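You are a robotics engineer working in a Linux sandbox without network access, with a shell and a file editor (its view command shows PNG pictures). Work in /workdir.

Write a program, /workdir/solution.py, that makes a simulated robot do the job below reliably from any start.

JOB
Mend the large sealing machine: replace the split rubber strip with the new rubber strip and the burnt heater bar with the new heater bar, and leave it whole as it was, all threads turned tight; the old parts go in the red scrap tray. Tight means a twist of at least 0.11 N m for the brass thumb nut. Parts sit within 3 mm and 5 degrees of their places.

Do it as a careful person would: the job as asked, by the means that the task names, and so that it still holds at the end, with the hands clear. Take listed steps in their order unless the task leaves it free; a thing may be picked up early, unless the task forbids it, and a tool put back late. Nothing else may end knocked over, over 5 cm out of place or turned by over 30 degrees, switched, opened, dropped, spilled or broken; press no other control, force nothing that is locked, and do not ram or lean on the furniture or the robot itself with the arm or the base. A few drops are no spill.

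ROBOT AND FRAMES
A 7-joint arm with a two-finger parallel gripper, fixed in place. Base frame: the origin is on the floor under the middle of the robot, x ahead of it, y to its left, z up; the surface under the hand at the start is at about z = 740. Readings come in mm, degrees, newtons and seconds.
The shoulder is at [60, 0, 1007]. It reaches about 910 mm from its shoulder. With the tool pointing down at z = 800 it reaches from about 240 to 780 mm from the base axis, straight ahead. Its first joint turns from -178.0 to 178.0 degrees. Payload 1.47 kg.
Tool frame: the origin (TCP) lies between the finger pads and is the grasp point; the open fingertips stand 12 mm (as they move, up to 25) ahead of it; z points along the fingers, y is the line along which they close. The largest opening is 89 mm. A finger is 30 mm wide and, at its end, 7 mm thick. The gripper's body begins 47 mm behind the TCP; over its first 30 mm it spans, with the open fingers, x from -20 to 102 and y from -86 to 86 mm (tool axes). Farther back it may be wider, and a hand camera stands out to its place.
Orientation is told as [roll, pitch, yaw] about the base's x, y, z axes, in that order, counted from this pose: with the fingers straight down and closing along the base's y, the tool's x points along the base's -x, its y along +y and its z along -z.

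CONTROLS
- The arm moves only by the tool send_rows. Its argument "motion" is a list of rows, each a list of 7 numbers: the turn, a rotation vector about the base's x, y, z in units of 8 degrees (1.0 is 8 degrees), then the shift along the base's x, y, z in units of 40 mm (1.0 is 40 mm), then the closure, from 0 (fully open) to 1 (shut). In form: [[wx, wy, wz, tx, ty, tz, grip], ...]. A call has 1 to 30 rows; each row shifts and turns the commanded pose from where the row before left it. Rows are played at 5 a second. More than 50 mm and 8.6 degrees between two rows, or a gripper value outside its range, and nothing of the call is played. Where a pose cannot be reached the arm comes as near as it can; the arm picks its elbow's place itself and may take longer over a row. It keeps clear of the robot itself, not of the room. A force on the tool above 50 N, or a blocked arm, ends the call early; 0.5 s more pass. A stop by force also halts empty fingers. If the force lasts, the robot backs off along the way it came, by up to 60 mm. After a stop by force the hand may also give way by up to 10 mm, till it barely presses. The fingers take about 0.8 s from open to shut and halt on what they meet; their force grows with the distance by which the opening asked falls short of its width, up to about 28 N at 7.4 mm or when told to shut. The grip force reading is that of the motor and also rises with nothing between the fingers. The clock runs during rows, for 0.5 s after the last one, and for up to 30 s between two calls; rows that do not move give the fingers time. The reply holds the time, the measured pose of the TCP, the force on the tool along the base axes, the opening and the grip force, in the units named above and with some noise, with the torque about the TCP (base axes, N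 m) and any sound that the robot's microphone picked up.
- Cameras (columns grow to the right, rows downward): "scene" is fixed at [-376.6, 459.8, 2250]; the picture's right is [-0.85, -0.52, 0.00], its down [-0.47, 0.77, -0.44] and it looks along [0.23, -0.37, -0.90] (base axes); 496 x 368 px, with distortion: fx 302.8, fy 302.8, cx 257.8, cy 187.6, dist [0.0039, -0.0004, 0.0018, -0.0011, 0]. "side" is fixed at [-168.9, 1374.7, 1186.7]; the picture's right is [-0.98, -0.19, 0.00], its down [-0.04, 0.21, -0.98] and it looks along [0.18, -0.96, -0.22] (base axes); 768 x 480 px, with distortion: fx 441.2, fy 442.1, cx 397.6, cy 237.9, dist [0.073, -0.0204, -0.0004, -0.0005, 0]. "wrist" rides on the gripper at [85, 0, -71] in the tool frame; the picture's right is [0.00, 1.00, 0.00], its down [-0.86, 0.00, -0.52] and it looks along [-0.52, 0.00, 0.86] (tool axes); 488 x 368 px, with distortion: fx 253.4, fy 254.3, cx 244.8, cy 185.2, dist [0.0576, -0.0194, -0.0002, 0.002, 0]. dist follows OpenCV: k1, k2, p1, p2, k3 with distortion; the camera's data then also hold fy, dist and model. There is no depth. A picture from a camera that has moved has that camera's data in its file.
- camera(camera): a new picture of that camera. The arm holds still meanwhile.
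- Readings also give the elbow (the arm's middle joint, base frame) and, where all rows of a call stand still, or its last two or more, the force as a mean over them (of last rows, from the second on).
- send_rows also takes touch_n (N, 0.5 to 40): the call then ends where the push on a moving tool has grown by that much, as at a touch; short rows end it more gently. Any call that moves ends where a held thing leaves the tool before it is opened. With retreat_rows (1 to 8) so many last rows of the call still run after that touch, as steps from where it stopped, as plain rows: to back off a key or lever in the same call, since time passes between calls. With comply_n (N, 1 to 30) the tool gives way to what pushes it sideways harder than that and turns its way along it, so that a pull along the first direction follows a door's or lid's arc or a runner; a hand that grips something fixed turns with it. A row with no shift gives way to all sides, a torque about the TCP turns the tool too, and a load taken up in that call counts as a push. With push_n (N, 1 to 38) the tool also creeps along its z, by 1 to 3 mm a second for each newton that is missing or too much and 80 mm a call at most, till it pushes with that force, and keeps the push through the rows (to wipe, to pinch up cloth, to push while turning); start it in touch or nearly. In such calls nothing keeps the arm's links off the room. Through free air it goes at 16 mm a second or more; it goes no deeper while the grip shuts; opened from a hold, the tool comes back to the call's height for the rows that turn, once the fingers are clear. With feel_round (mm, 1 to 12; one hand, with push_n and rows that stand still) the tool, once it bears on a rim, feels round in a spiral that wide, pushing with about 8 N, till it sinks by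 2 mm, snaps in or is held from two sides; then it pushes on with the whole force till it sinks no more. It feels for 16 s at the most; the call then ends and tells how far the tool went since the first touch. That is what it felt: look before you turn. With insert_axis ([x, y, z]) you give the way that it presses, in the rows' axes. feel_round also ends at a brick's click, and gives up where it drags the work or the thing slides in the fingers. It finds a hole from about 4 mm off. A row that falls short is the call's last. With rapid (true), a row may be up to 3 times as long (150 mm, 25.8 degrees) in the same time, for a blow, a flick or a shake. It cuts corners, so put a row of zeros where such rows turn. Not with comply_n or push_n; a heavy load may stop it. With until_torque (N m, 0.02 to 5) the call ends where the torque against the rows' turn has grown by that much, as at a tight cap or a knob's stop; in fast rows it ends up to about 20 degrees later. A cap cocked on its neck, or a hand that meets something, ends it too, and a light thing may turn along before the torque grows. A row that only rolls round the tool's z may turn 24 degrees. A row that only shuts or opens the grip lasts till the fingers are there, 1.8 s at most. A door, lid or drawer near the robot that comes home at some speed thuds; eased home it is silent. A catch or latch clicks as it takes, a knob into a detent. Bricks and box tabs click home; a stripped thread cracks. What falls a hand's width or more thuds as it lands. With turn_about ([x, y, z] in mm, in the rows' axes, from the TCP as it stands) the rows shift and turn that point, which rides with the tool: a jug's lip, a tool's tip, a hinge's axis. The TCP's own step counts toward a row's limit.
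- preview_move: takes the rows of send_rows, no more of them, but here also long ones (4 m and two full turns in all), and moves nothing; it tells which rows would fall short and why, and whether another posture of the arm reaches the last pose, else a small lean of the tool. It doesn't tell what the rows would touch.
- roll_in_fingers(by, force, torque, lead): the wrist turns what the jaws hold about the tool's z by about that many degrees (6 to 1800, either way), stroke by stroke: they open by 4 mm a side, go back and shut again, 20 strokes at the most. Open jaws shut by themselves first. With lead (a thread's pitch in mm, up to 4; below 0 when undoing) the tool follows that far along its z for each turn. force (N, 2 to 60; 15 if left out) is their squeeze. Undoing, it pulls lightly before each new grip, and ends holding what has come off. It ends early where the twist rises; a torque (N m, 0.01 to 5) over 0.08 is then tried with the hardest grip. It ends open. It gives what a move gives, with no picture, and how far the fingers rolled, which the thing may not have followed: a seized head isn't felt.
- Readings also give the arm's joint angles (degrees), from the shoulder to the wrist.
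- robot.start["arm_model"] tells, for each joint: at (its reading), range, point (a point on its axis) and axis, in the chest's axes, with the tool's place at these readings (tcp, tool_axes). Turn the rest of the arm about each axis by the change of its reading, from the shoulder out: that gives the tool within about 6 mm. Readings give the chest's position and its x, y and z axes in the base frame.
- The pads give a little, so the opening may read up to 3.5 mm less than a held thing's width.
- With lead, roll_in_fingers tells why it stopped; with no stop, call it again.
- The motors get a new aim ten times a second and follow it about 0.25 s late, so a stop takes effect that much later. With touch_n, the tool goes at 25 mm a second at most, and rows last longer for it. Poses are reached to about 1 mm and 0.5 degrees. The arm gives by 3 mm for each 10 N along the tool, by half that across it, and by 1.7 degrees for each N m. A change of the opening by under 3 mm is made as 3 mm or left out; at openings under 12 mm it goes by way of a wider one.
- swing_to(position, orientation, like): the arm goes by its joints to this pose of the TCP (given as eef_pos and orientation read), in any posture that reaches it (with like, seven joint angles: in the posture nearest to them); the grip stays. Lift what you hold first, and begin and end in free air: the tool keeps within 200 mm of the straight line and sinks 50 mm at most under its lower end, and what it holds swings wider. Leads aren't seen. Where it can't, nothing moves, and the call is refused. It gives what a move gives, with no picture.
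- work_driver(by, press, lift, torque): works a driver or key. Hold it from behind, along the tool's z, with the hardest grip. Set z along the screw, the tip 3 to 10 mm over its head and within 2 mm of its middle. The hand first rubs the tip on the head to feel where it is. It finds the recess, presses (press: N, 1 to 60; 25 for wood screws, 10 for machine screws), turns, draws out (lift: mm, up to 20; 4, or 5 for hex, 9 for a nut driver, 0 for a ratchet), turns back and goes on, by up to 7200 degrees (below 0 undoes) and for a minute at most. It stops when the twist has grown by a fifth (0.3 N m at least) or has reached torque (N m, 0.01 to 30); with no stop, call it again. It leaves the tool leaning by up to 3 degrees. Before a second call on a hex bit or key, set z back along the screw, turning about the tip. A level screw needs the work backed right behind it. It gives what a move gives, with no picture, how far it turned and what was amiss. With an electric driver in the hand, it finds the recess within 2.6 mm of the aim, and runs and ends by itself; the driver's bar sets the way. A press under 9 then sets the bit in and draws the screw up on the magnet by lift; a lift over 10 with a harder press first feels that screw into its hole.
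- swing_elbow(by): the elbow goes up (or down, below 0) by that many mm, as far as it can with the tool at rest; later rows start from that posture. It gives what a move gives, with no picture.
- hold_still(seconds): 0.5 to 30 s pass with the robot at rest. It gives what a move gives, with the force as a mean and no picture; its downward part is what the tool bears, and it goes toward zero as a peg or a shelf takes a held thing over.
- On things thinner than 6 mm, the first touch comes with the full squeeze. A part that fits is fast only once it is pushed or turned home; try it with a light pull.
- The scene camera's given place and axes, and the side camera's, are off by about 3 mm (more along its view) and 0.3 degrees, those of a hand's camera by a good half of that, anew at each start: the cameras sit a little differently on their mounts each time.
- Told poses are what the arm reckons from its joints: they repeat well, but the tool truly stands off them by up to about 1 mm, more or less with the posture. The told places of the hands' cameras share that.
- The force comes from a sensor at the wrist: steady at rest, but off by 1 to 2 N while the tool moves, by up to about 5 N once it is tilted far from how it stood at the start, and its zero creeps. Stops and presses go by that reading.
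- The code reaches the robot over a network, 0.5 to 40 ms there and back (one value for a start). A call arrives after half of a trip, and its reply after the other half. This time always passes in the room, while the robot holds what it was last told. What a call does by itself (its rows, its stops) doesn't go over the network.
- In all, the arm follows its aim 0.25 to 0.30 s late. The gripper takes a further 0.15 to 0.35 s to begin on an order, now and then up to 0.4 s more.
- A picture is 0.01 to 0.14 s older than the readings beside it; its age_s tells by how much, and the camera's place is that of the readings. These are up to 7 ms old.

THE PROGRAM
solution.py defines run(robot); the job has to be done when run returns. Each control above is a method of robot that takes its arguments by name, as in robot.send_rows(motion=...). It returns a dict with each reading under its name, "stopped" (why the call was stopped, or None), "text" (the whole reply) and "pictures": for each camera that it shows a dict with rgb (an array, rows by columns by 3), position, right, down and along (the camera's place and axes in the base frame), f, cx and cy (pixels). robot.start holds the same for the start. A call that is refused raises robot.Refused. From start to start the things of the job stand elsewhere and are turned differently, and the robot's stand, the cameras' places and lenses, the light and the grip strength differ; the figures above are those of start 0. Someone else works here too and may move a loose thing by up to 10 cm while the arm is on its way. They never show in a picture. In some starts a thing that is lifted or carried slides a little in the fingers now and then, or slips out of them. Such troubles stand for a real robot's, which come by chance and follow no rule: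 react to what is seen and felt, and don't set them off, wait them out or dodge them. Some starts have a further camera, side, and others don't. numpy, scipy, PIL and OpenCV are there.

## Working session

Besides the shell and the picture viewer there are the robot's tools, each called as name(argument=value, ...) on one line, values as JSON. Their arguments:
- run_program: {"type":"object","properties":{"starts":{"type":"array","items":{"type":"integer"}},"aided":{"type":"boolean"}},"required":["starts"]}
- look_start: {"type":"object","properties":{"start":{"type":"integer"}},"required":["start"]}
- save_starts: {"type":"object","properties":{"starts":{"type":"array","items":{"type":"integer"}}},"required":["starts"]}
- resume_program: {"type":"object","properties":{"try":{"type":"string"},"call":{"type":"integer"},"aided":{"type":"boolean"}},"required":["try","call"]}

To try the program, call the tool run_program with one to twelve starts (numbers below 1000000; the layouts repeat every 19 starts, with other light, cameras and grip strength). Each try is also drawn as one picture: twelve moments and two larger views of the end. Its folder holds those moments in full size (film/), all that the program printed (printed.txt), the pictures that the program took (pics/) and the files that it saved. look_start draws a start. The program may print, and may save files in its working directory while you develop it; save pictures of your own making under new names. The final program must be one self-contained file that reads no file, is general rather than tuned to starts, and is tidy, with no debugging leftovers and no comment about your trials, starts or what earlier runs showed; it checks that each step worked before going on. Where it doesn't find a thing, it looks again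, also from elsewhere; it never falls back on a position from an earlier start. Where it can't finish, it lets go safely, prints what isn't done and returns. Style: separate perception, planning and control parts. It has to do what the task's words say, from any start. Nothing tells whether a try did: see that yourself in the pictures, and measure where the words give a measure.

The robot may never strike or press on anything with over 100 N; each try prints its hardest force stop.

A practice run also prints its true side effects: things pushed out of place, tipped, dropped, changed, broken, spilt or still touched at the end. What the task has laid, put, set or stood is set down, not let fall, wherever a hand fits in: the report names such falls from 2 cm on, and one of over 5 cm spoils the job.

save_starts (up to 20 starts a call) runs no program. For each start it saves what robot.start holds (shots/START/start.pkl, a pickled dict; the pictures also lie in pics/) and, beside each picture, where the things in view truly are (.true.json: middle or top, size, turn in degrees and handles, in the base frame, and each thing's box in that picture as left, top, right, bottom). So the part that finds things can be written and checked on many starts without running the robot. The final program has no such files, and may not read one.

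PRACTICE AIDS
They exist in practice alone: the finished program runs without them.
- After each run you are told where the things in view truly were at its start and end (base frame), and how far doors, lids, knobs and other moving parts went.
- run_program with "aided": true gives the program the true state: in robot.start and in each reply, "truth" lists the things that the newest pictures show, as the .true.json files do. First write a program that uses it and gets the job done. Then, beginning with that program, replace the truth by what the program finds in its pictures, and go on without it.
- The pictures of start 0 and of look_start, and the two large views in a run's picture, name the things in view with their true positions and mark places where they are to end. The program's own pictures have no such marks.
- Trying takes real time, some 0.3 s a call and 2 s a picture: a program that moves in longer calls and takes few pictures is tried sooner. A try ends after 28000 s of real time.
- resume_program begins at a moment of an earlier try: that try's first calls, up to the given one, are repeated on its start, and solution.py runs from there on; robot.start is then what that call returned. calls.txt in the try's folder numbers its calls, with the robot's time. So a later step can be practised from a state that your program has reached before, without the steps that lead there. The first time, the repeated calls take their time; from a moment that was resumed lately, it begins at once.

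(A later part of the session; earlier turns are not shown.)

```bash
cd /workdir; cat src/a_head.py src/b_things.py
```

```text
"""Mends the large sealing machine: a new rubber strip, a new heater bar, the old ones scrapped.

All lengths are in mm and all angles in degrees, in the base frame unless told otherwise.
"""
from dataclasses import dataclass, field, replace
from functools import partial
from itertools import product

import cv2
import numpy as np
from scipy.spatial.transform import Rotation

# ---------------------------------------------------------------- geometry

UP = np.array([0.0, 0.0, 1.0])
STILL = np.zeros(3)
DOWNWARD = np.diag([-1.0, 1.0, -1.0])
SHOULDER = np.array([60.0, 0.0, 1007.0])
TABLE = 740.0
FULL_OPENING = 88.8
FINGERTIP = 25.0
ENDS = (1, -1)


def unit(yaw):
    return np.array([np.cos(np.radians(yaw)), np.sin(np.radians(yaw)), 0.0])


def at(point, z):
    return np.array([point[0], point[1], z], float)


def heading(vector):
    return np.degrees(np.arctan2(vector[1], vector[0]))


def azimuth(point):
    return heading(point - SHOULDER)


def span(a, b):
    """Horizontal distance."""
    return np.hypot(a[0] - b[0], a[1] - b[1])


def wrap(angle, period=360.0):
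    return (angle + period / 2) % period - period / 2


def turn(vector):
    return Rotation.from_rotvec(vector, degrees=True).as_matrix()


def tip_length(opening):
    """How far the fingertips stand ahead of the TCP."""
    return np.interp(opening, [0, 12, 20, 30, 40, 60, 88.8], [24.2, 24.9, 25.2, 24.8, 24.1, 21.0, 12.2])


@dataclass(frozen=True)
class Pose:
    """A frame. A thing's frame lies on its underside: u runs along it, v across it and w up."""

    origin: np.ndarray
    axes: np.ndarray

    @staticmethod
    def flat(origin, yaw):
        return Pose(np.array(origin, float), turn(UP * yaw))

    @property
    def yaw(self):
        return heading(self.axes[:, 0])

    @property
    def tilt(self):
        return np.degrees(np.arccos(np.clip(self.axes[2, 2], -1, 1)))

    def point(self, u, v=0.0, w=0.0):
        return self.origin + self.axes @ np.array([u, v, w])

    def place(self, points):
        return points @ self.axes.T + self.origin

    def local(self, points):
        return (points - self.origin) @ self.axes

    def moved(self, u=0.0, v=0.0, w=0.0, roll=0.0, pitch=0.0, yaw=0.0):
        """Shifted and turned in its own axes."""
        return Pose(self.point(u, v, w), self.axes @ turn([roll, pitch, yaw]))

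    def shifted(self, vector):
        return Pose(self.origin + vector, self.axes)

    def raised(self, by):
        return self.shifted(UP * by)

    def at_height(self, z):
        return Pose(at(self.origin, z), self.axes)

    def within(self, frame):
        return Pose(frame.local(self.origin), frame.axes.T @ self.axes)

    def carried(self, frame):
        return Pose(frame.place(self.origin), frame.axes @ self.axes)

    def gap(self, other, length):
        """The larger horizontal distance between the ends of a thing that long in the two poses."""
        return max(span(self.point(u), other.point(u)) for u in (-length / 2, length / 2))


ORIGIN = Pose(STILL, np.eye(3))


# ---------------------------------------------------------------- the things

# The machine's frame lies midway between the studs; its v points to the open lid.
MACHINE_LENGTH, MACHINE_V, HINGE_V = 306.0, (-23.0, 183.0), 80.0
DECK = 24.0
RING_V = (42.0, 118.0)
RING_SIZE, RING_POCKET = (219.7, 30.0, 10.0), (220.6, 30.5)
GROOVE_V, GROOVE_FLOOR = 160.0, 20.0
RECESS_FLOOR = 21.0
STUD_U, STUD_TOP, NUT_TOP = 122.0, 36.0, 43.0

STRIP_SIZE = (210.0, 10.8, 14.0)
CROWN_RADIUS, FOOT_RADIUS = 3.3, 1.2
BAR_SIZE = (266.0, 13.8, 13.0)
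BODY_LENGTH, TAB_HEIGHT = 210.0, 3.0
NUT_SIZE, NUT_HEAD, NUT_COLLAR, NUT_PITCH = (20.6, 20.6, 18.0), 10.0, 10.0, 0.7
HEAD_MIDDLE = NUT_SIZE[2] - NUT_HEAD / 2
TRAY_SIZE, TRAY_BASE, TRAY_FLOOR = (307.5, 107.5, 22.0), (304.0, 104.0), 4.0

# The solid parts of the machine and the tray, as boxes: u and v of the middle, then length, width and height.
RING_BOXES = (*((0, v + side, 220, 7, 34) for v in RING_V for side in (11.5, -11.5)),
              *((u, v, 7, 30, 34) for v in RING_V for u in (106.5, -106.5)))
MACHINE_BOXES = ((0, HINGE_V, 306, 206, DECK), *RING_BOXES, *((u, 0, 4, 4, STUD_TOP) for u in (STUD_U, -STUD_U)),
                 *((u, HINGE_V, 66, 10, 40) for u in (108, -108)), *((u, HINGE_V, 4, 190, 36) for u in (148, -148)))
SEAT_BOXES = ((0, GROOVE_V, 212, 11, DECK), (0, 0, 268, 15, DECK))
TRAY_BOXES = ((0, 0, 304, 104, TRAY_FLOOR), *((0, v, 308, 5, 22) for v in (51.5, -51.5)),
              *((u, 0, 5, 108, 22) for u in (151.5, -151.5)))

# Bounds on light, red and yellow, in tones relative to the table's wood.
BLACK_RUBBER = ((-1.6, -0.22, -0.37), (-0.4, -0.1, -0.17))
GREY_RUBBER = ((-0.6, -0.16, -0.26), (-0.08, -0.085, -0.14))
BRIGHT_METAL = ((-0.1, -0.2, -0.33), (0.75, -0.03, 0.1))
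BURNT_METAL = ((-1.7, -0.12, -0.25), (-0.35, 0.16, -0.03))
BRASS = ((-1.0, 0.0, 0.55), (0.3, 0.14, 1.0))
BURNT_BRASS = ((-1.5, 0.02, 0.22), (0.1, 0.22, 0.6))
FEET = (0, 1, -1, 2)


@dataclass(frozen=True)
class Outline:
    """A convex solid whose silhouette shows as a fall of one tone from inside to outside."""

    corners: np.ndarray
    tone: str
    sign: float = 1.0
    where: object = None


@dataclass(frozen=True)
class Shape:
    """How a thing is known: by its outlines, and from afar by patches of colour at one height.

    foot tells where its underside points: 0 down, 1 or -1 along v or against it, 2 up.
    paint and tab_paint are the least and the most light, red and yellow that a long thing shows on any side.
    """

    size: tuple
    outlines: tuple
    patches: tuple
    patch_height: float
    symmetry: float = 180.0
    foot: int = 0
    paint: tuple = None
    tab_paint: tuple = None


def block(u, v, w):
    return np.array([[a, b, c] for a in u for b in v for c in w], float)


def box(size, margin=0.0):
    length, width, height = size
    return block((-length / 2 - margin, length / 2 + margin), (-width / 2 - margin, width / 2 + margin),
                 (-margin, height + margin))


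def rectangle(size, v, w):
    return block((-size[0] / 2, size[0] / 2), (v - size[1] / 2, v + size[1] / 2), (w,))


def both_ends(colour, u0, u1, v0, v1):
    return (colour, u0, u1, v0, v1), (colour, -u1, -u0, v0, v1)


def both_sides(colour, u0, u1, v0, v1):
    return (colour, u0, u1, v0, v1), (colour, u0, u1, -v1, -v0)


def circles(diameter, heights, step):
    return np.array([diameter / 2 * unit(a) + UP * w for a in range(0, 360, step) for w in heights])


def nut_outline(u, top, where=None):
    """The knurled head, without the collar under it."""
    return Outline(circles(NUT_SIZE[0], (top - NUT_HEAD, top), 10) + (u, 0, 0), "yellow", 1, where)


def machine_shape(with_nuts):
    outlines = [Outline(np.vstack([rectangle(RING_SIZE, v, DECK + RING_SIZE[2]), rectangle(RING_POCKET, v, DECK)]),
                        "light", -1, lambda p, v=v: (abs(p[:, 0]) < 95) | (abs(p[:, 1] - v) < 7))
                for v in RING_V]
    if with_nuts:
        top = DECK + NUT_SIZE[2]
        outlines += [nut_outline(u, top, lambda p: p[:, 2] > top - 8) for u in (STUD_U, -STUD_U)]
    patches = (("dark", -100, 100, 27, 57), ("dark", -100, 100, 103, 133), ("white", -60, 60, 62, 74),
               ("white", -100, 100, 139, 150), *both_ends("white", 118, 143, 25, 65),
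               *both_ends("white", 118, 143, 100, 175), *both_ends("not white", 112, 132, -6, 6))
    return Shape((MACHINE_LENGTH, MACHINE_V[1] - MACHINE_V[0], DECK), tuple(outlines), patches, DECK + 4, 360.0)


def rolled(corners, size, foot):
    """A long thing's points and its size when it lies with its underside that way."""
    length, width, height = size
    size = (length, height, width) if foot % 2 else size
    return (corners - UP * height / 2) @ turn([-90 * foot, 0, 0]) + UP * size[2] / 2, size


def strip_shape(colour, paint, foot):
    length, width, height = STRIP_SIZE
    profile = [(side * (width / 2 - r + r * np.cos(a)), height / 2 + top * (height / 2 - r + r * np.sin(a)))
               for top, r in ((1, CROWN_RADIUS), (-1, FOOT_RADIUS)) for side in (1, -1)
               for a in np.linspace(0, np.pi / 2, 5)]
    body = np.array([[u, v, w] for u in (-length / 2, length / 2) for v, w in profile])
    corners, size = rolled(body, STRIP_SIZE, foot)
    patches = (*both_ends(colour, 0, 60, -3, 3), *both_ends(colour, 60, 102, -3, 3),
               *both_sides("not " + colour, -95, 95, 13, 19), *both_ends("not " + colour, 112, 126, -4, 4),
               *both_ends("not brass", 110, 130, -4, 4))
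    return Shape(size, (Outline(corners, "glow", -1),), patches, height / 2, foot=foot, paint=paint)


def bar_shape(paint, tab_paint, foot):
    length, width, height = BAR_SIZE
    half = BODY_LENGTH / 2
    tab, size = rolled(block((half, length / 2), (-width / 2, width / 2), (0, TAB_HEIGHT)), BAR_SIZE, foot)
    outlines = (Outline(rectangle((BODY_LENGTH, size[1]), 0, size[2]), "blue"),
                *(Outline(tab * (end, 1, 1), "yellow", 1, lambda p: abs(p[:, 0]) > half + 6) for end in ENDS))
    patches = (*both_ends("brass", 112, 131, -4, 4), *both_ends("not dark", 0, 98, -4, 4),
               *both_ends("not brass", 0, 95, -4, 4), *both_ends("not brass", 140, 150, -4, 4),
               ("not brass", 110, 134, 13, 19), ("not brass", -134, -110, -19, -13))
    return Shape(size, outlines, patches, height / 2, foot=foot, paint=paint, tab_paint=tab_paint)


def tray_shape():
    length, width, height = TRAY_SIZE
    outline = Outline(np.vstack([rectangle(TRAY_SIZE, 0, height - 1), rectangle(TRAY_BASE, 0, 1)]), "red", 1,
                      lambda p: (abs(p[:, 0]) < length / 2 - 18) | (abs(p[:, 1]) < width / 2 - 18))
    patches = (*both_ends("red", 0, 110, -50, 50), *both_ends("red", 110, 150, -45, 45),
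               *both_sides("not red", -140, 140, 62, 72), *both_ends("not red", 162, 172, -45, 45))
    return Shape(TRAY_SIZE, (outline,), patches, height / 2)


def nut_shape():
    patches = (("brass", -6, 6, -6, 6), *both_ends("not brass", 19, 25, -10, 10),
               *both_sides("not brass", -10, 10, 19, 25))
    return Shape(NUT_SIZE, (nut_outline(0, NUT_SIZE[2]),), patches, 13.0, 3.0)


MACHINE, WHOLE_MACHINE = machine_shape(False), machine_shape(True)
NEW_STRIP = tuple(strip_shape("dark", BLACK_RUBBER, foot) for foot in FEET)
OLD_STRIP = tuple(strip_shape("grey", GREY_RUBBER, foot) for foot in FEET)
NEW_BAR = tuple(bar_shape(BRIGHT_METAL, BRASS, foot) for foot in FEET)
OLD_BAR = tuple(bar_shape(BURNT_METAL, BURNT_BRASS, foot) for foot in FEET)
TRAY, NUT = tray_shape(), nut_shape()
NUT_RIMS = np.vstack([circles(NUT_COLLAR, (0,), 20), circles(NUT_SIZE[0], (NUT_SIZE[2] - NUT_HEAD, NUT_SIZE[2]), 20)])
```

```bash
cd /workdir; cat src/c_perception.py
```

```text
# ---------------------------------------------------------------- perception

WOOD_CHROMA = (0.16, 0.33)
MOUNT_DOUBT = np.array([2.0, 2.0, 2.5, 0.2, 0.2, 0.2])
MAP_CELL = 2.0
STIRRED, MOVED = 2.5, 5.0

# A long thing's lit top shows better than its sides, which makes it seem that much higher.
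LIT_TOP = 2.0

# How far a guessed pose may be off: along u, v and w, then about them.
RESTING = (5.0, 5.0, 0.0, 0.0, 0.0, 3.0)
UNMOVED = (2.0, 2.0, 0.0, 0.0, 0.0, 0.2)
SHIMMED = (5.0, 5.0, 0.0, 0.3, 0.5, 3.0)


def ramp(x, low, high):
    return np.clip((x - low) / (high - low), 0.0, 1.0)


def sample(image, pixels):
    """Bilinear reading of an image at a two-dimensional array of pixel positions."""
    return cv2.remap(image, pixels.astype(np.float32), None, cv2.INTER_LINEAR, borderMode=cv2.BORDER_REPLICATE)


class View:
    """A wrist picture in tones relative to the table's wood, with its camera and the fingers masked.

    mount is the correction of the camera's told pose; all views share it.
    """

    def __init__(self, picture, tool, opening, mount):
        self.picture, self.tool, self.mount = picture, tool, mount
        self.told = Pose(np.array(picture["position"], float),
                         np.column_stack([picture[k] for k in ("right", "down", "along")]))
        self.rgb = picture["rgb"].astype(np.float32)
        self.clear = np.zeros(self.rgb.shape[:2], np.uint8)
        self.clear[2:-2, 2:-2] = 1
        tip = tip_length(opening)
        for side in (1, -1):
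            inner = opening / 2 - 0.5
            pad = block((-16, 16), (side * inner, side * (inner + 8.5)), (tip + 0.5, tip - 30))
            link = block((-19, 19), (side * (inner + 3), side * (inner + 24)), (tip - 42, tip - 60))
            self.hide(tool.place(np.vstack([pad, link])))
        self.hide(tool.place(block((-20, 20), (-90, 90), (tip - 62, tip - 70))))
        self.tones = self.measure_tones()

    @property
    def camera(self):
        return self.told.moved(*self.mount)

    def project(self, points, camera=None):
        """Pixel positions; points far off the optical axis land outside the picture."""
        p = (camera or self.camera).local(points)
        x, y = (np.clip(p[..., i] / np.maximum(p[..., 2], 1.0), -1.5, 1.5) for i in (0, 1))
        k1, k2, p1, p2, k3 = self.picture.get("dist", np.zeros(5))
        r2 = x * x + y * y
        radial = 1 + r2 * (k1 + r2 * (k2 + r2 * k3))
        x, y = (x * radial + 2 * p1 * x * y + p2 * (r2 + 2 * x * x),
                y * radial + 2 * p2 * x * y + p1 * (r2 + 2 * y * y))
        f = self.picture["f"]
        return np.stack([x * f + self.picture["cx"], y * self.picture.get("fy", f) + self.picture["cy"]], -1)

    def hull(self, corners):
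        return cv2.convexHull(self.project(corners).round().astype(np.int32))

    def hide(self, corners):
        """Masks a convex solid that stands in front of the scene."""
        hull = self.hull(corners)
        cv2.fillConvexPoly(self.clear, hull, 0)
        cv2.polylines(self.clear, [hull], True, 0, 7)

    def shows(self, pixels):
        rows, columns = self.clear.shape
        x, y = np.moveaxis(pixels.round().astype(int), -1, 0)
        return self.clear[np.clip(y, 0, rows - 1), np.clip(x, 0, columns - 1)] > 0

    def measure_tones(self):
        log = np.log(cv2.GaussianBlur(self.rgb, (0, 0), 0.6) + 4)
        light, red, yellow = log.mean(2), log[..., 0] - log[..., 1], log[..., 1] - log[..., 2]
        usable = (self.clear > 0) & (light > np.log(50))
        wood, level = np.array(WOOD_CHROMA), np.median(light[self.clear > 0])
        for reach in (0.14, 0.1, 0.07, 0.05):
            alike = usable & (np.hypot(red - wood[0], yellow - wood[1]) < reach)
            if alike.mean() > 0.02:
                wood, level = np.array([np.median(red[alike]), np.median(yellow[alike])]), np.median(light[alike])
        light, red, yellow = (np.float32(t) for t in (light - level, red - wood[0], yellow - wood[1]))
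        return {"light": light, "red": red, "yellow": yellow,
                "glow": light + (2 * red + yellow) / 3, "blue": light - (red + 2 * yellow) / 3}

    def colours(self):
        """How far each pixel belongs to each class of colour, from 0 to 1."""
        light, red, yellow = (self.tones[k] for k in ("light", "red", "yellow"))
        neutral = ramp(-red - yellow, 0.12, 0.28)
        scarlet = ramp(red, 0.25, 0.45) * ramp(-yellow, -0.1, 0.05)
        return {"dark": ramp(-light, 0.25, 0.6) * (1 - scarlet),
                "white": neutral * ramp(light, -0.2, 0.15),
                "grey": ramp(0.1 - red - yellow, 0.2, 0.35) * ramp(-light, -0.15, 0.05),
                "red": scarlet,
                "brass": ramp(yellow, 0.18, 0.45) * ramp(-red, -0.28, -0.18)}


def search(shape, views, z, centre, radius, allowed=None):
    """Rough poses of a shape whose frame lies at height z, the likeliest first, from its colour patches."""
    names = sorted({patch[0].split()[-1] for patch in shape.patches})
    margin = int(max(max(map(abs, patch[1:])) for patch in shape.patches) / MAP_CELL) + 1
    inner = int(radius / MAP_CELL)
    half = inner + int(1.3 * margin) + 1
    steps = np.arange(-half, half + 1) * MAP_CELL
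    x, y = np.meshgrid(steps + centre[0], steps + centre[1])
    ground = np.stack([x, y, np.full_like(x, z + shape.patch_height)], -1)
    sums, weights = np.zeros(x.shape + (len(names),), np.float32), np.zeros(x.shape, np.float32)
    for view in views:
        pixels = view.project(ground)
        rays = view.camera.origin - ground
        weight = np.float32(view.shows(pixels) * (rays[..., 2] / np.linalg.norm(rays, axis=-1)) ** 6)
        colours = view.colours()
        sums += np.stack([sample(colours[name], pixels) for name in names], -1) * weight[..., None]
        weights += weight
    layers = [np.where(weights > 1e-3, sums[..., i] / (weights + 1e-9), 0.3).astype(np.float32)
              for i in range(len(names))]

    window = np.arange(half - inner, half + inner + 1)
    du, dv = np.meshgrid(steps[window], steps[window])
    found = []
    for yaw in np.arange(0.0, shape.symmetry, 3.0):
        spin = cv2.getRotationMatrix2D((half, half), yaw, 1.0)
        tables = {name: cv2.integral(cv2.warpAffine(layer, spin, layer.shape), sdepth=cv2.CV_32F)
                  for name, layer in zip(names, layers)}
        score = np.float32(np.hypot(du, dv) <= radius)
        for colour, *bounds in shape.patches:
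            u0, u1, v0, v1 = (int(round(b / MAP_CELL)) + extra for b, extra in zip(bounds, (0, 1, 0, 1)))
            left, right, top, bottom = (slice(window[0] + k, window[-1] + k + 1) for k in (u0, u1, v0, v1))
            table = tables[colour.split()[-1]]
            share = (table[bottom, right] - table[top, right] - table[bottom, left] + table[top, left])
            share /= (u1 - u0) * (v1 - v0)
            score *= np.clip(1 - share if colour.startswith("not") else share, 0.02, 1.0)
        for _ in range(4):
            row, column = np.unravel_index(score.argmax(), score.shape)
            origin = at(centre, z) + du[row, column] * unit(yaw) + dv[row, column] * unit(yaw + 90)
            found.append((score[row, column], Pose.flat(origin, yaw)))
            score[max(row - 8, 0):row + 9, max(column - 20, 0):column + 21] = 0

    best = []
    for score, pose in sorted(found, key=lambda item: -item[0]):
        if (score > 0.004 and len(best) < 4 and (allowed is None or allowed(pose))
                and all(span(pose.origin, other.origin) > 20 for _, other in best)):
            best.append((score, pose))
    return best


@dataclass
class Edges:
    """Points of an outline, in the thing's frame, and where one view shows them."""

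    view: View
    points: np.ndarray
    normals: np.ndarray
    targets: np.ndarray
    found: np.ndarray
    across: np.ndarray

    def misses(self, pose, camera=None):
        return ((self.targets - self.view.project(pose.place(self.points), camera)) * self.normals).sum(1)


def silhouette(outline, pose, eye):
    """Points along an outline's silhouette, seen from above, and its anticlockwise direction there."""
    rays = pose.place(outline.corners) - eye
    flat = rays[:, :2] / np.maximum(-rays[:, 2:], 1.0)
    ring = outline.corners[cv2.convexHull(np.float32(flat * 1000), returnPoints=False)[:, 0]]
    points, directions = [], []
    for a, b in zip(ring, np.roll(ring, -1, 0)):
        length = np.linalg.norm(b - a)
        count = int(np.ceil(length / (1.0 if length < 40 else 3.0)))
        points += [a + (b - a) * (i + 0.5) / count for i in range(count)]
        directions += [(b - a) / max(length, 1e-9)] * count
    points, directions = np.array(points), np.array(directions)
    keep = slice(None) if outline.where is None else outline.where(points)
    return points[keep], directions[keep]


def find_edges(view, outline, pose, reach):
    """Looks for the outline's edge within reach pixels of where the pose puts it."""
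    points, directions = silhouette(outline, pose, view.camera.origin)
    pixels = view.project(pose.place(points))
    tangents = view.project(pose.place(points + 0.2 * directions)) - pixels
    tangents /= np.linalg.norm(tangents, axis=1, keepdims=True) + 1e-9
    normals = np.column_stack([-tangents[:, 1], tangents[:, 0]])
    seen = view.shows(pixels + 3 * normals) & view.shows(pixels - 3 * normals)
    if not seen.any():
        return None
    points, directions, pixels, tangents, normals = (a[seen] for a in (points, directions, pixels, tangents, normals))

    def profile(image, centres, offsets):
        spots = centres[:, None] + offsets[None, :, None] * normals[:, None]
        return sum(sample(image, spots + k * tangents[:, None]) for k in (-0.7, 0.0, 0.7)) / 3

    offsets = np.arange(-reach - 1, reach + 1.1, 0.5)
    tone = outline.sign * profile(view.tones[outline.tone], pixels, offsets)
    fall, offsets = tone[:, :-4] - tone[:, 4:], offsets[2:-2]
    fall *= view.shows(pixels[:, None] + offsets[None, :, None] * normals[:, None])
    best = (fall * np.exp(-0.5 * (offsets / reach) ** 2)).argmax(1)
    found = (fall[np.arange(len(best)), best] > 0.08) & (best > 0) & (best < len(offsets) - 1)
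    targets = pixels + offsets[best, None] * normals

    offsets = np.arange(-2.5, 2.6, 0.5)
    colour = profile(view.rgb, targets, offsets)
    step = colour[:, 8] - colour[:, 2]
    slope = np.maximum(((colour[:, 2:] - colour[:, :-2]) * step[:, None]).sum(2), 0.0)
    slope = np.maximum(slope - 0.5 * slope.max(1, keepdims=True), 0.0)
    targets += ((slope * offsets[1:-1]).sum(1) / (slope.sum(1) + 1e-9))[:, None] * normals
    return Edges(view, points, normals, targets, found, abs(directions[:, 0]) < 0.7)


@dataclass
class Fit:
    """A fitted pose, the shares of the edges along and across the thing that bear it out, and its misfit."""

    shape: Shape
    pose: Pose
    along: float = 0.0
    across: float = 0.0
    misfit: float = np.inf

    @property
    def good(self):
        return self.along > 0.42 and self.across > 0.4


def fit(shape, views, guess, doubt, reach=10.0, calibrate=False):
    """Fits a shape's outlines to the views' edges, starting from a guess with the given doubts.

    With calibrate, the views' shared camera correction is fitted as well.
    """
    mount = views[0].mount
    doubt = np.concatenate([doubt, MOUNT_DOUBT if calibrate else np.zeros(6)])
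    free = np.flatnonzero(doubt)
    state = np.concatenate([np.zeros(6), mount])

    def residuals(s):
        pose, cameras = guess.moved(*s[:6]), {view: view.told.moved(*s[6:]) for view in views}
        return np.concatenate([e.misses(pose, cameras[e.view]) for e in edges])

    for width in np.geomspace(reach, 2.0, 5):
        edges = [find_edges(view, outline, guess.moved(*state[:6]), width)
                 for view in views for outline in shape.outlines]
        edges = [e for e in edges if e]
        if not edges:
            return Fit(shape, guess)
        found = np.concatenate([e.found for e in edges])
        misses = residuals(state)
        slopes = np.column_stack([(misses - residuals(state + 0.01 * np.eye(12)[i])) / 0.01 for i in free])
        change = np.zeros(len(free))
        for scale in np.geomspace(width, width / 5, 6):
            weights = found / (1 + ((misses - slopes @ change) / scale) ** 2) ** 2
            change = np.linalg.solve(slopes.T @ (slopes * weights[:, None]) + np.diag(doubt[free] ** -2.0),
                                     slopes.T @ (misses * weights) - state[free] / doubt[free] ** 2)
        state[free] += change
        mount[:] = state[6:]
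        misses = misses - slopes @ change
    misses = np.where(found, np.minimum(abs(misses), 1.5), 1.5)
    across = np.concatenate([e.across for e in edges])
    agrees = misses < 1.0
    misfit = sum(weight * np.mean(misses[part] ** 2) for part, weight in ((~across, 1), (across, 2)) if part.any())
    return Fit(shape, guess.moved(*state[:6]), agrees[~across].sum() / max((~across).sum(), 10),
               agrees[across].mean() if across.sum() > 5 else 1.0, misfit)


def recognise(shapes, views, guess, doubt):
    """The best fit among the ways in which a thing may lie."""
    return min((fit(shape, views, guess, doubt) for shape in shapes), key=lambda found: (not found.good, found.misfit))


def relief(solids, margin):
    """The heights of the solids, grown by a margin, as a function of points."""
    corner, heights = SHOULDER[:2] - 1000, np.full((2000, 2000), TABLE, np.float32)
    for pose, size in sorted(solids, key=lambda solid: solid[0].origin[2] + solid[1][2]):
        outline = pose.place(rectangle(np.add(size, 2 * margin), 0, 0))[:, :2] - corner
        cv2.fillConvexPoly(heights, cv2.convexHull(np.int32(outline.round())), pose.origin[2] + size[2])
    return lambda points: sample(heights, points[..., :2] - corner)


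def along(lines, offsets):
    """Points on lines, each of which is a pair of its middle and its direction."""
    return lines[:, :1] + np.asarray(offsets, float)[:, None] * lines[:, 1:]


class Tracer:
    """Finds a long thing at any height, slope and roll, by its paint in views from several sides.

    Its paint counts for less on the decoys: solids at known places that may look like it.
    """

    RADIUS, UNSEEN = 6.5, 0.3
    TONE_STEP = np.float32([0.15, 0.04, 0.06])

    def __init__(self, shape, views, solids, decoys):
        self.shape, self.views = shape, views
        self.floor, self.bed, self.support = (relief(solids, margin) for margin in (-1, 2, 6))
        self.maps = [self.map_of(view, decoys) for view in views]

    def map_of(self, view, decoys):
        """Each pixel's three tones, its likeness to the thing's body and its likeness to the tabs."""
        tones = np.dstack([view.tones[name] for name in ("light", "red", "yellow")])
        body, tab = (np.exp(-(((tones - np.clip(tones, *np.float32(paint))) / self.TONE_STEP) ** 2).sum(-1))
                     for paint in (self.shape.paint, self.shape.tab_paint or self.shape.paint))
        trust = np.ones_like(body)
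        for corners in decoys:
            cv2.fillConvexPoly(trust, view.hull(corners), 0.5)
        layers = np.dstack([tones / self.TONE_STEP, body * trust]), cv2.blur(tab, (3, 3))
        for layer in layers:
            layer[view.clear == 0] = np.nan
        return layers

    def lay(self, lines):
        """Puts level lines to rest on what lies under them."""
        u = np.linspace(-0.5, 0.5, 20) * self.shape.size[0]
        ground = self.bed(along(lines, u))
        slopes = (ground[:, None, 10:] - ground[:, :10, None]) / (u[10:] - u[:10, None])
        middles = (ground[:, None, 10:] - slopes * u[10:]).reshape(len(lines), -1)
        best = np.arange(len(lines)), middles.argmax(1)
        lines[:, :, 2] = np.column_stack([middles[best] + self.RADIUS, slopes.reshape(len(lines), -1)[best]])
        return lines

    def rest(self, lines):
        """How deep each line sinks into what lies under it, and how far either half hovers over it."""
        u = np.linspace(-0.5, 0.5, 60) * self.shape.size[0]
        points = along(lines, u)
        underside = points[..., 2] - self.RADIUS
        gaps = underside - self.support(points)
        sink = (self.floor(points) - underside)[:, abs(u) < BODY_LENGTH / 2].max(1)
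        return np.maximum([sink, np.maximum(gaps[:, :33].min(1), gaps[:, 27:].min(1))], 0)

    def evidence(self, lines, view, body_map, tab_map):
        """The logarithm of how well one view bears each line out, along its sides and at its ends."""
        aside = np.cross(lines[:, 1], lines[:, 0] - view.camera.origin)[:, None]
        aside /= np.linalg.norm(aside, axis=-1, keepdims=True)

        def edge(inside, outside):
            a, b = (sample(body_map, view.project(points)) for points in (inside, outside))
            return a[..., 3] * (0.2 + 0.8 * ramp(np.linalg.norm((a - b)[..., :3], axis=-1), 0.7, 2.2))

        points = along(lines, np.linspace(-96, 96, 13))
        sides = np.sqrt(np.prod([edge(points + 3.5 * way * aside, points + 10.5 * way * aside) for way in ENDS], 0))
        if self.shape.tab_paint:
            points = along(lines, (-128, -119, -110, 110, 119, 128))
            ends = np.max([sample(tab_map, view.project(points + v * aside)) for v in (-5, 0, 5)], 0)
        else:
            ends = edge(along(lines, (-101, 101)), along(lines, (-110, 110)))
        sides, ends = (np.nan_to_num(part, nan=self.UNSEEN) for part in (sides, ends.reshape(len(lines), 2, -1)))
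        return np.log(sides.mean(1) + 0.04) + np.log(ends.mean(2) + 0.1).mean(1)

    def score(self, lines):
        seen = np.mean([self.evidence(lines, view, *maps) for view, maps in zip(self.views, self.maps)], 0)
        return seen + np.log(0.3 + 0.7 * np.exp(-(self.rest(lines) ** 2).sum(0) / 100))

    def find(self, guess, reach, rounds, rng):
        """The score, from 0 to about 1, and the pose of the best match within about that reach of a guess."""
        spreads = np.geomspace(reach / 4.5, reach / 1.5, rounds)
        return max((self.climb(guess, reach, spread, rng) for spread in spreads), key=lambda found: found[0])

    def climb(self, guess, reach, spread, rng):
        """Scatters lines round the guess and improves the best of them in ever smaller steps."""
        u, v, yaw = (rng.standard_t(2, (30000, 3)) * (spread, spread, spread / 4)).T
        middles = guess.origin + wrap(np.column_stack([u, v]), 2 * reach) @ guess.axes[:, :2].T
        lines = self.lay(np.stack([middles, np.array([unit(guess.yaw + a) for a in yaw])], 1))
        scores = self.score(lines)
        for keep, scale in zip((200, 120, 80, 50, 30, 15, 8, 4, 2, 1), np.geomspace(1, 0.25, 10)):
            noise = scale * rng.normal(size=(keep, 4000 // keep, 7)) * rng.uniform(size=(keep, 4000 // keep, 7))
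            noise[:, 0] = 0
            steps = noise[..., :6].reshape(keep, -1, 2, 3) * ((4, 4, 6), (0.04, 0.04, 0.12))
            tries = lines[np.argsort(-scores)[:keep], None] + steps
            tries[:, :, 1] /= np.linalg.norm(tries[:, :, 1], axis=-1, keepdims=True)
            tries[:, :, 0] += 70 * noise[..., 6:] * tries[:, :, 1]
            results = self.score(tries.reshape(-1, 2, 3)).reshape(keep, -1)
            lines, scores = tries[np.arange(keep), results.argmax(1)], results.max(1)
        middle, direction = np.average(tries[0], 0, np.exp((results[0] - scores[0]) / 0.04))
        pose = Pose.flat(middle - UP * LIT_TOP, heading(direction)).moved(pitch=-np.degrees(np.arcsin(direction[2])))
        return np.exp(scores[0]), pose.moved(w=-self.RADIUS)


class NutTracer:
    """Finds a nut at any tilt: it rests on something, and just fits into the brass that all the views show."""

    RIMS = NUT_RIMS - UP * HEAD_MIDDLE

    def __init__(self, views, guess, solids):
        self.views, self.centre = views, guess.point(0, 0, NUT_SIZE[2] / 2)
        self.floor, self.support = (relief(solids, margin) for margin in (-1, 3))
        self.maps = [self.map_of(view) for view in views]

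    def map_of(self, view):
        """How far each pixel lies outside the brass, in mm at the nut."""
        brass = np.uint8((view.colours()["brass"] > 0.5) | (view.clear == 0))
        brass = cv2.morphologyEx(brass, cv2.MORPH_CLOSE, np.ones((3, 3), np.uint8))
        inside, outside = (cv2.distanceTransform(mask, cv2.DIST_L2, 5) for mask in (brass, 1 - brass))
        scale = view.camera.local(self.centre)[2] / view.picture["f"]
        return cv2.GaussianBlur(outside - inside, (0, 0), 0.8) * np.float32(scale)

    def overhang(self, points):
        """How far each set of points sticks out of the brass."""
        outside = [sample(distances, view.project(points)) for view, distances in zip(self.views, self.maps)]
        return np.sqrt(np.mean(np.maximum(np.add(outside, 0.6), 0) ** 2, (0, 2)))

    def misfit(self, centres, axes):
        points = centres[:, None] + self.RIMS @ axes.transpose(0, 2, 1)
        sink, hover = (self.floor(points) - points[..., 2]).max(1), (points[..., 2] - self.support(points)).min(1)
        return np.hypot(self.overhang(points), 0.15 * np.maximum(np.maximum(sink, hover) - 1, 0))

    def find(self, rng):
        """The nut's pose, with v level, or None if there is no nut."""
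        centres, axes = self.centre + rng.normal(0, 7, (12000, 3)), Rotation.random(12000, rng).as_matrix()
        misfits = self.misfit(centres, axes)
        for keep, scale in zip((300, 200, 150, 100, 60, 40, 20, 10, 5, 1), np.geomspace(1, 0.15, 10)):
            best, count = np.argsort(misfits)[:keep], 6000 // keep
            noise = scale * rng.normal(size=(keep * count, 6)) * (np.arange(keep * count) % count / count)[:, None]
            centres = np.repeat(centres[best], count, 0) + 4 * noise[:, :3]
            axes = turn(40 * noise[:, 3:]) @ np.repeat(axes[best], count, 0)
            misfits = self.misfit(centres, axes)
            best = misfits.reshape(keep, count).argmin(1) + count * np.arange(keep)
            centres, axes, misfits = centres[best], axes[best], misfits[best]
        head = Pose(centres[0], axes[0])
        self.report = misfits[0], self.overhang(head.place(1.3 * self.RIMS)[None])[0]
        if misfits[0] > 0.8 or self.overhang(head.place(1.3 * self.RIMS)[None])[0] < 0.8:
            return None
        return Pose.flat(head.point(0, 0, -HEAD_MIDDLE), heading(head.axes[:, 2])).moved(pitch=head.tilt)


@dataclass(eq=False)
class Thing:
    """What is known of a thing: the ways it may lie (upright first), its pose and the views that show it there.

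    It is loose once it has left its first place and lost from a fall till it is seen again. After a fall a long
    thing is rough: its pose is known only to some millimetres, and its roll not at all. A nut is rough while it
    lies toppled. snags are solids that the fingers have met beside it.
    """

    name: str
    shapes: tuple
    shape: Shape = None
    pose: Pose = None
    loose: bool = False
    lost: bool = False
    rough: bool = False
    views: list = field(default_factory=list)
    snags: list = field(default_factory=list)

    def expect(self, pose, shape=None, rough=False):
        self.pose, self.shape, self.rough, self.lost = pose, shape or self.shapes[0], rough, False
        self.views = []

    def spot(self, views, level, centre, radius, allowed):
        """Searches the views for the thing, lying flat at that level; tells whether it was found."""
        for score, pose in search(self.shapes[0], views, level, centre, radius, allowed):
            result = recognise(self.shapes, views, pose, RESTING)
            if result.good and (score > 0.25 or min(result.along, result.across) > 0.65):
                self.expect(result.pose, result.shape)
                return True
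        return False

    def follow(self, view):
        """Takes in a new view and tells how far the thing is from where it was thought to be.

        A shift along the thing counts for less, as not every view shows its ends.
        """
        result = recognise(self.shapes, [view], self.pose, RESTING)
        if not result.good:
            return np.inf
        ends = np.outer((0.5, -0.5), (self.shape.size[0], 0, 0))
        shift = (abs(self.pose.local(result.pose.place(ends)) - ends) * (0.3, 1, 0)).max()
        self.views = self.views[-5:] + [view] if shift < STIRRED else [view]
        result = recognise(self.shapes, self.views, result.pose, RESTING)
        self.pose, self.shape = result.pose, result.shape
        return shift


def hides_tray(thing, view):
    """Whether something covers the tray's red all along the line on which a long thing is thought to lie."""
    line = np.outer(np.linspace(-0.45, 0.45, 40), (BODY_LENGTH, 0, 0)) + UP * thing.shape.size[2] / 2
    pixels = view.project(thing.pose.place(line))[None]
    return np.mean(view.shows(pixels) & (sample(view.colours()["red"], pixels) < 0.5)) > 0.85


def calibrate(views, guess):
    """The machine's pose and the camera's correction, from views at several turns of the wrist."""
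    pose = fit(WHOLE_MACHINE, views, guess, SHIMMED, calibrate=True).pose
    resting = pose.at_height(TABLE + abs(pose.axes[2, 0]) * MACHINE_LENGTH / 2)
    return fit(WHOLE_MACHINE, views, resting, SHIMMED, reach=4.0, calibrate=True)
```

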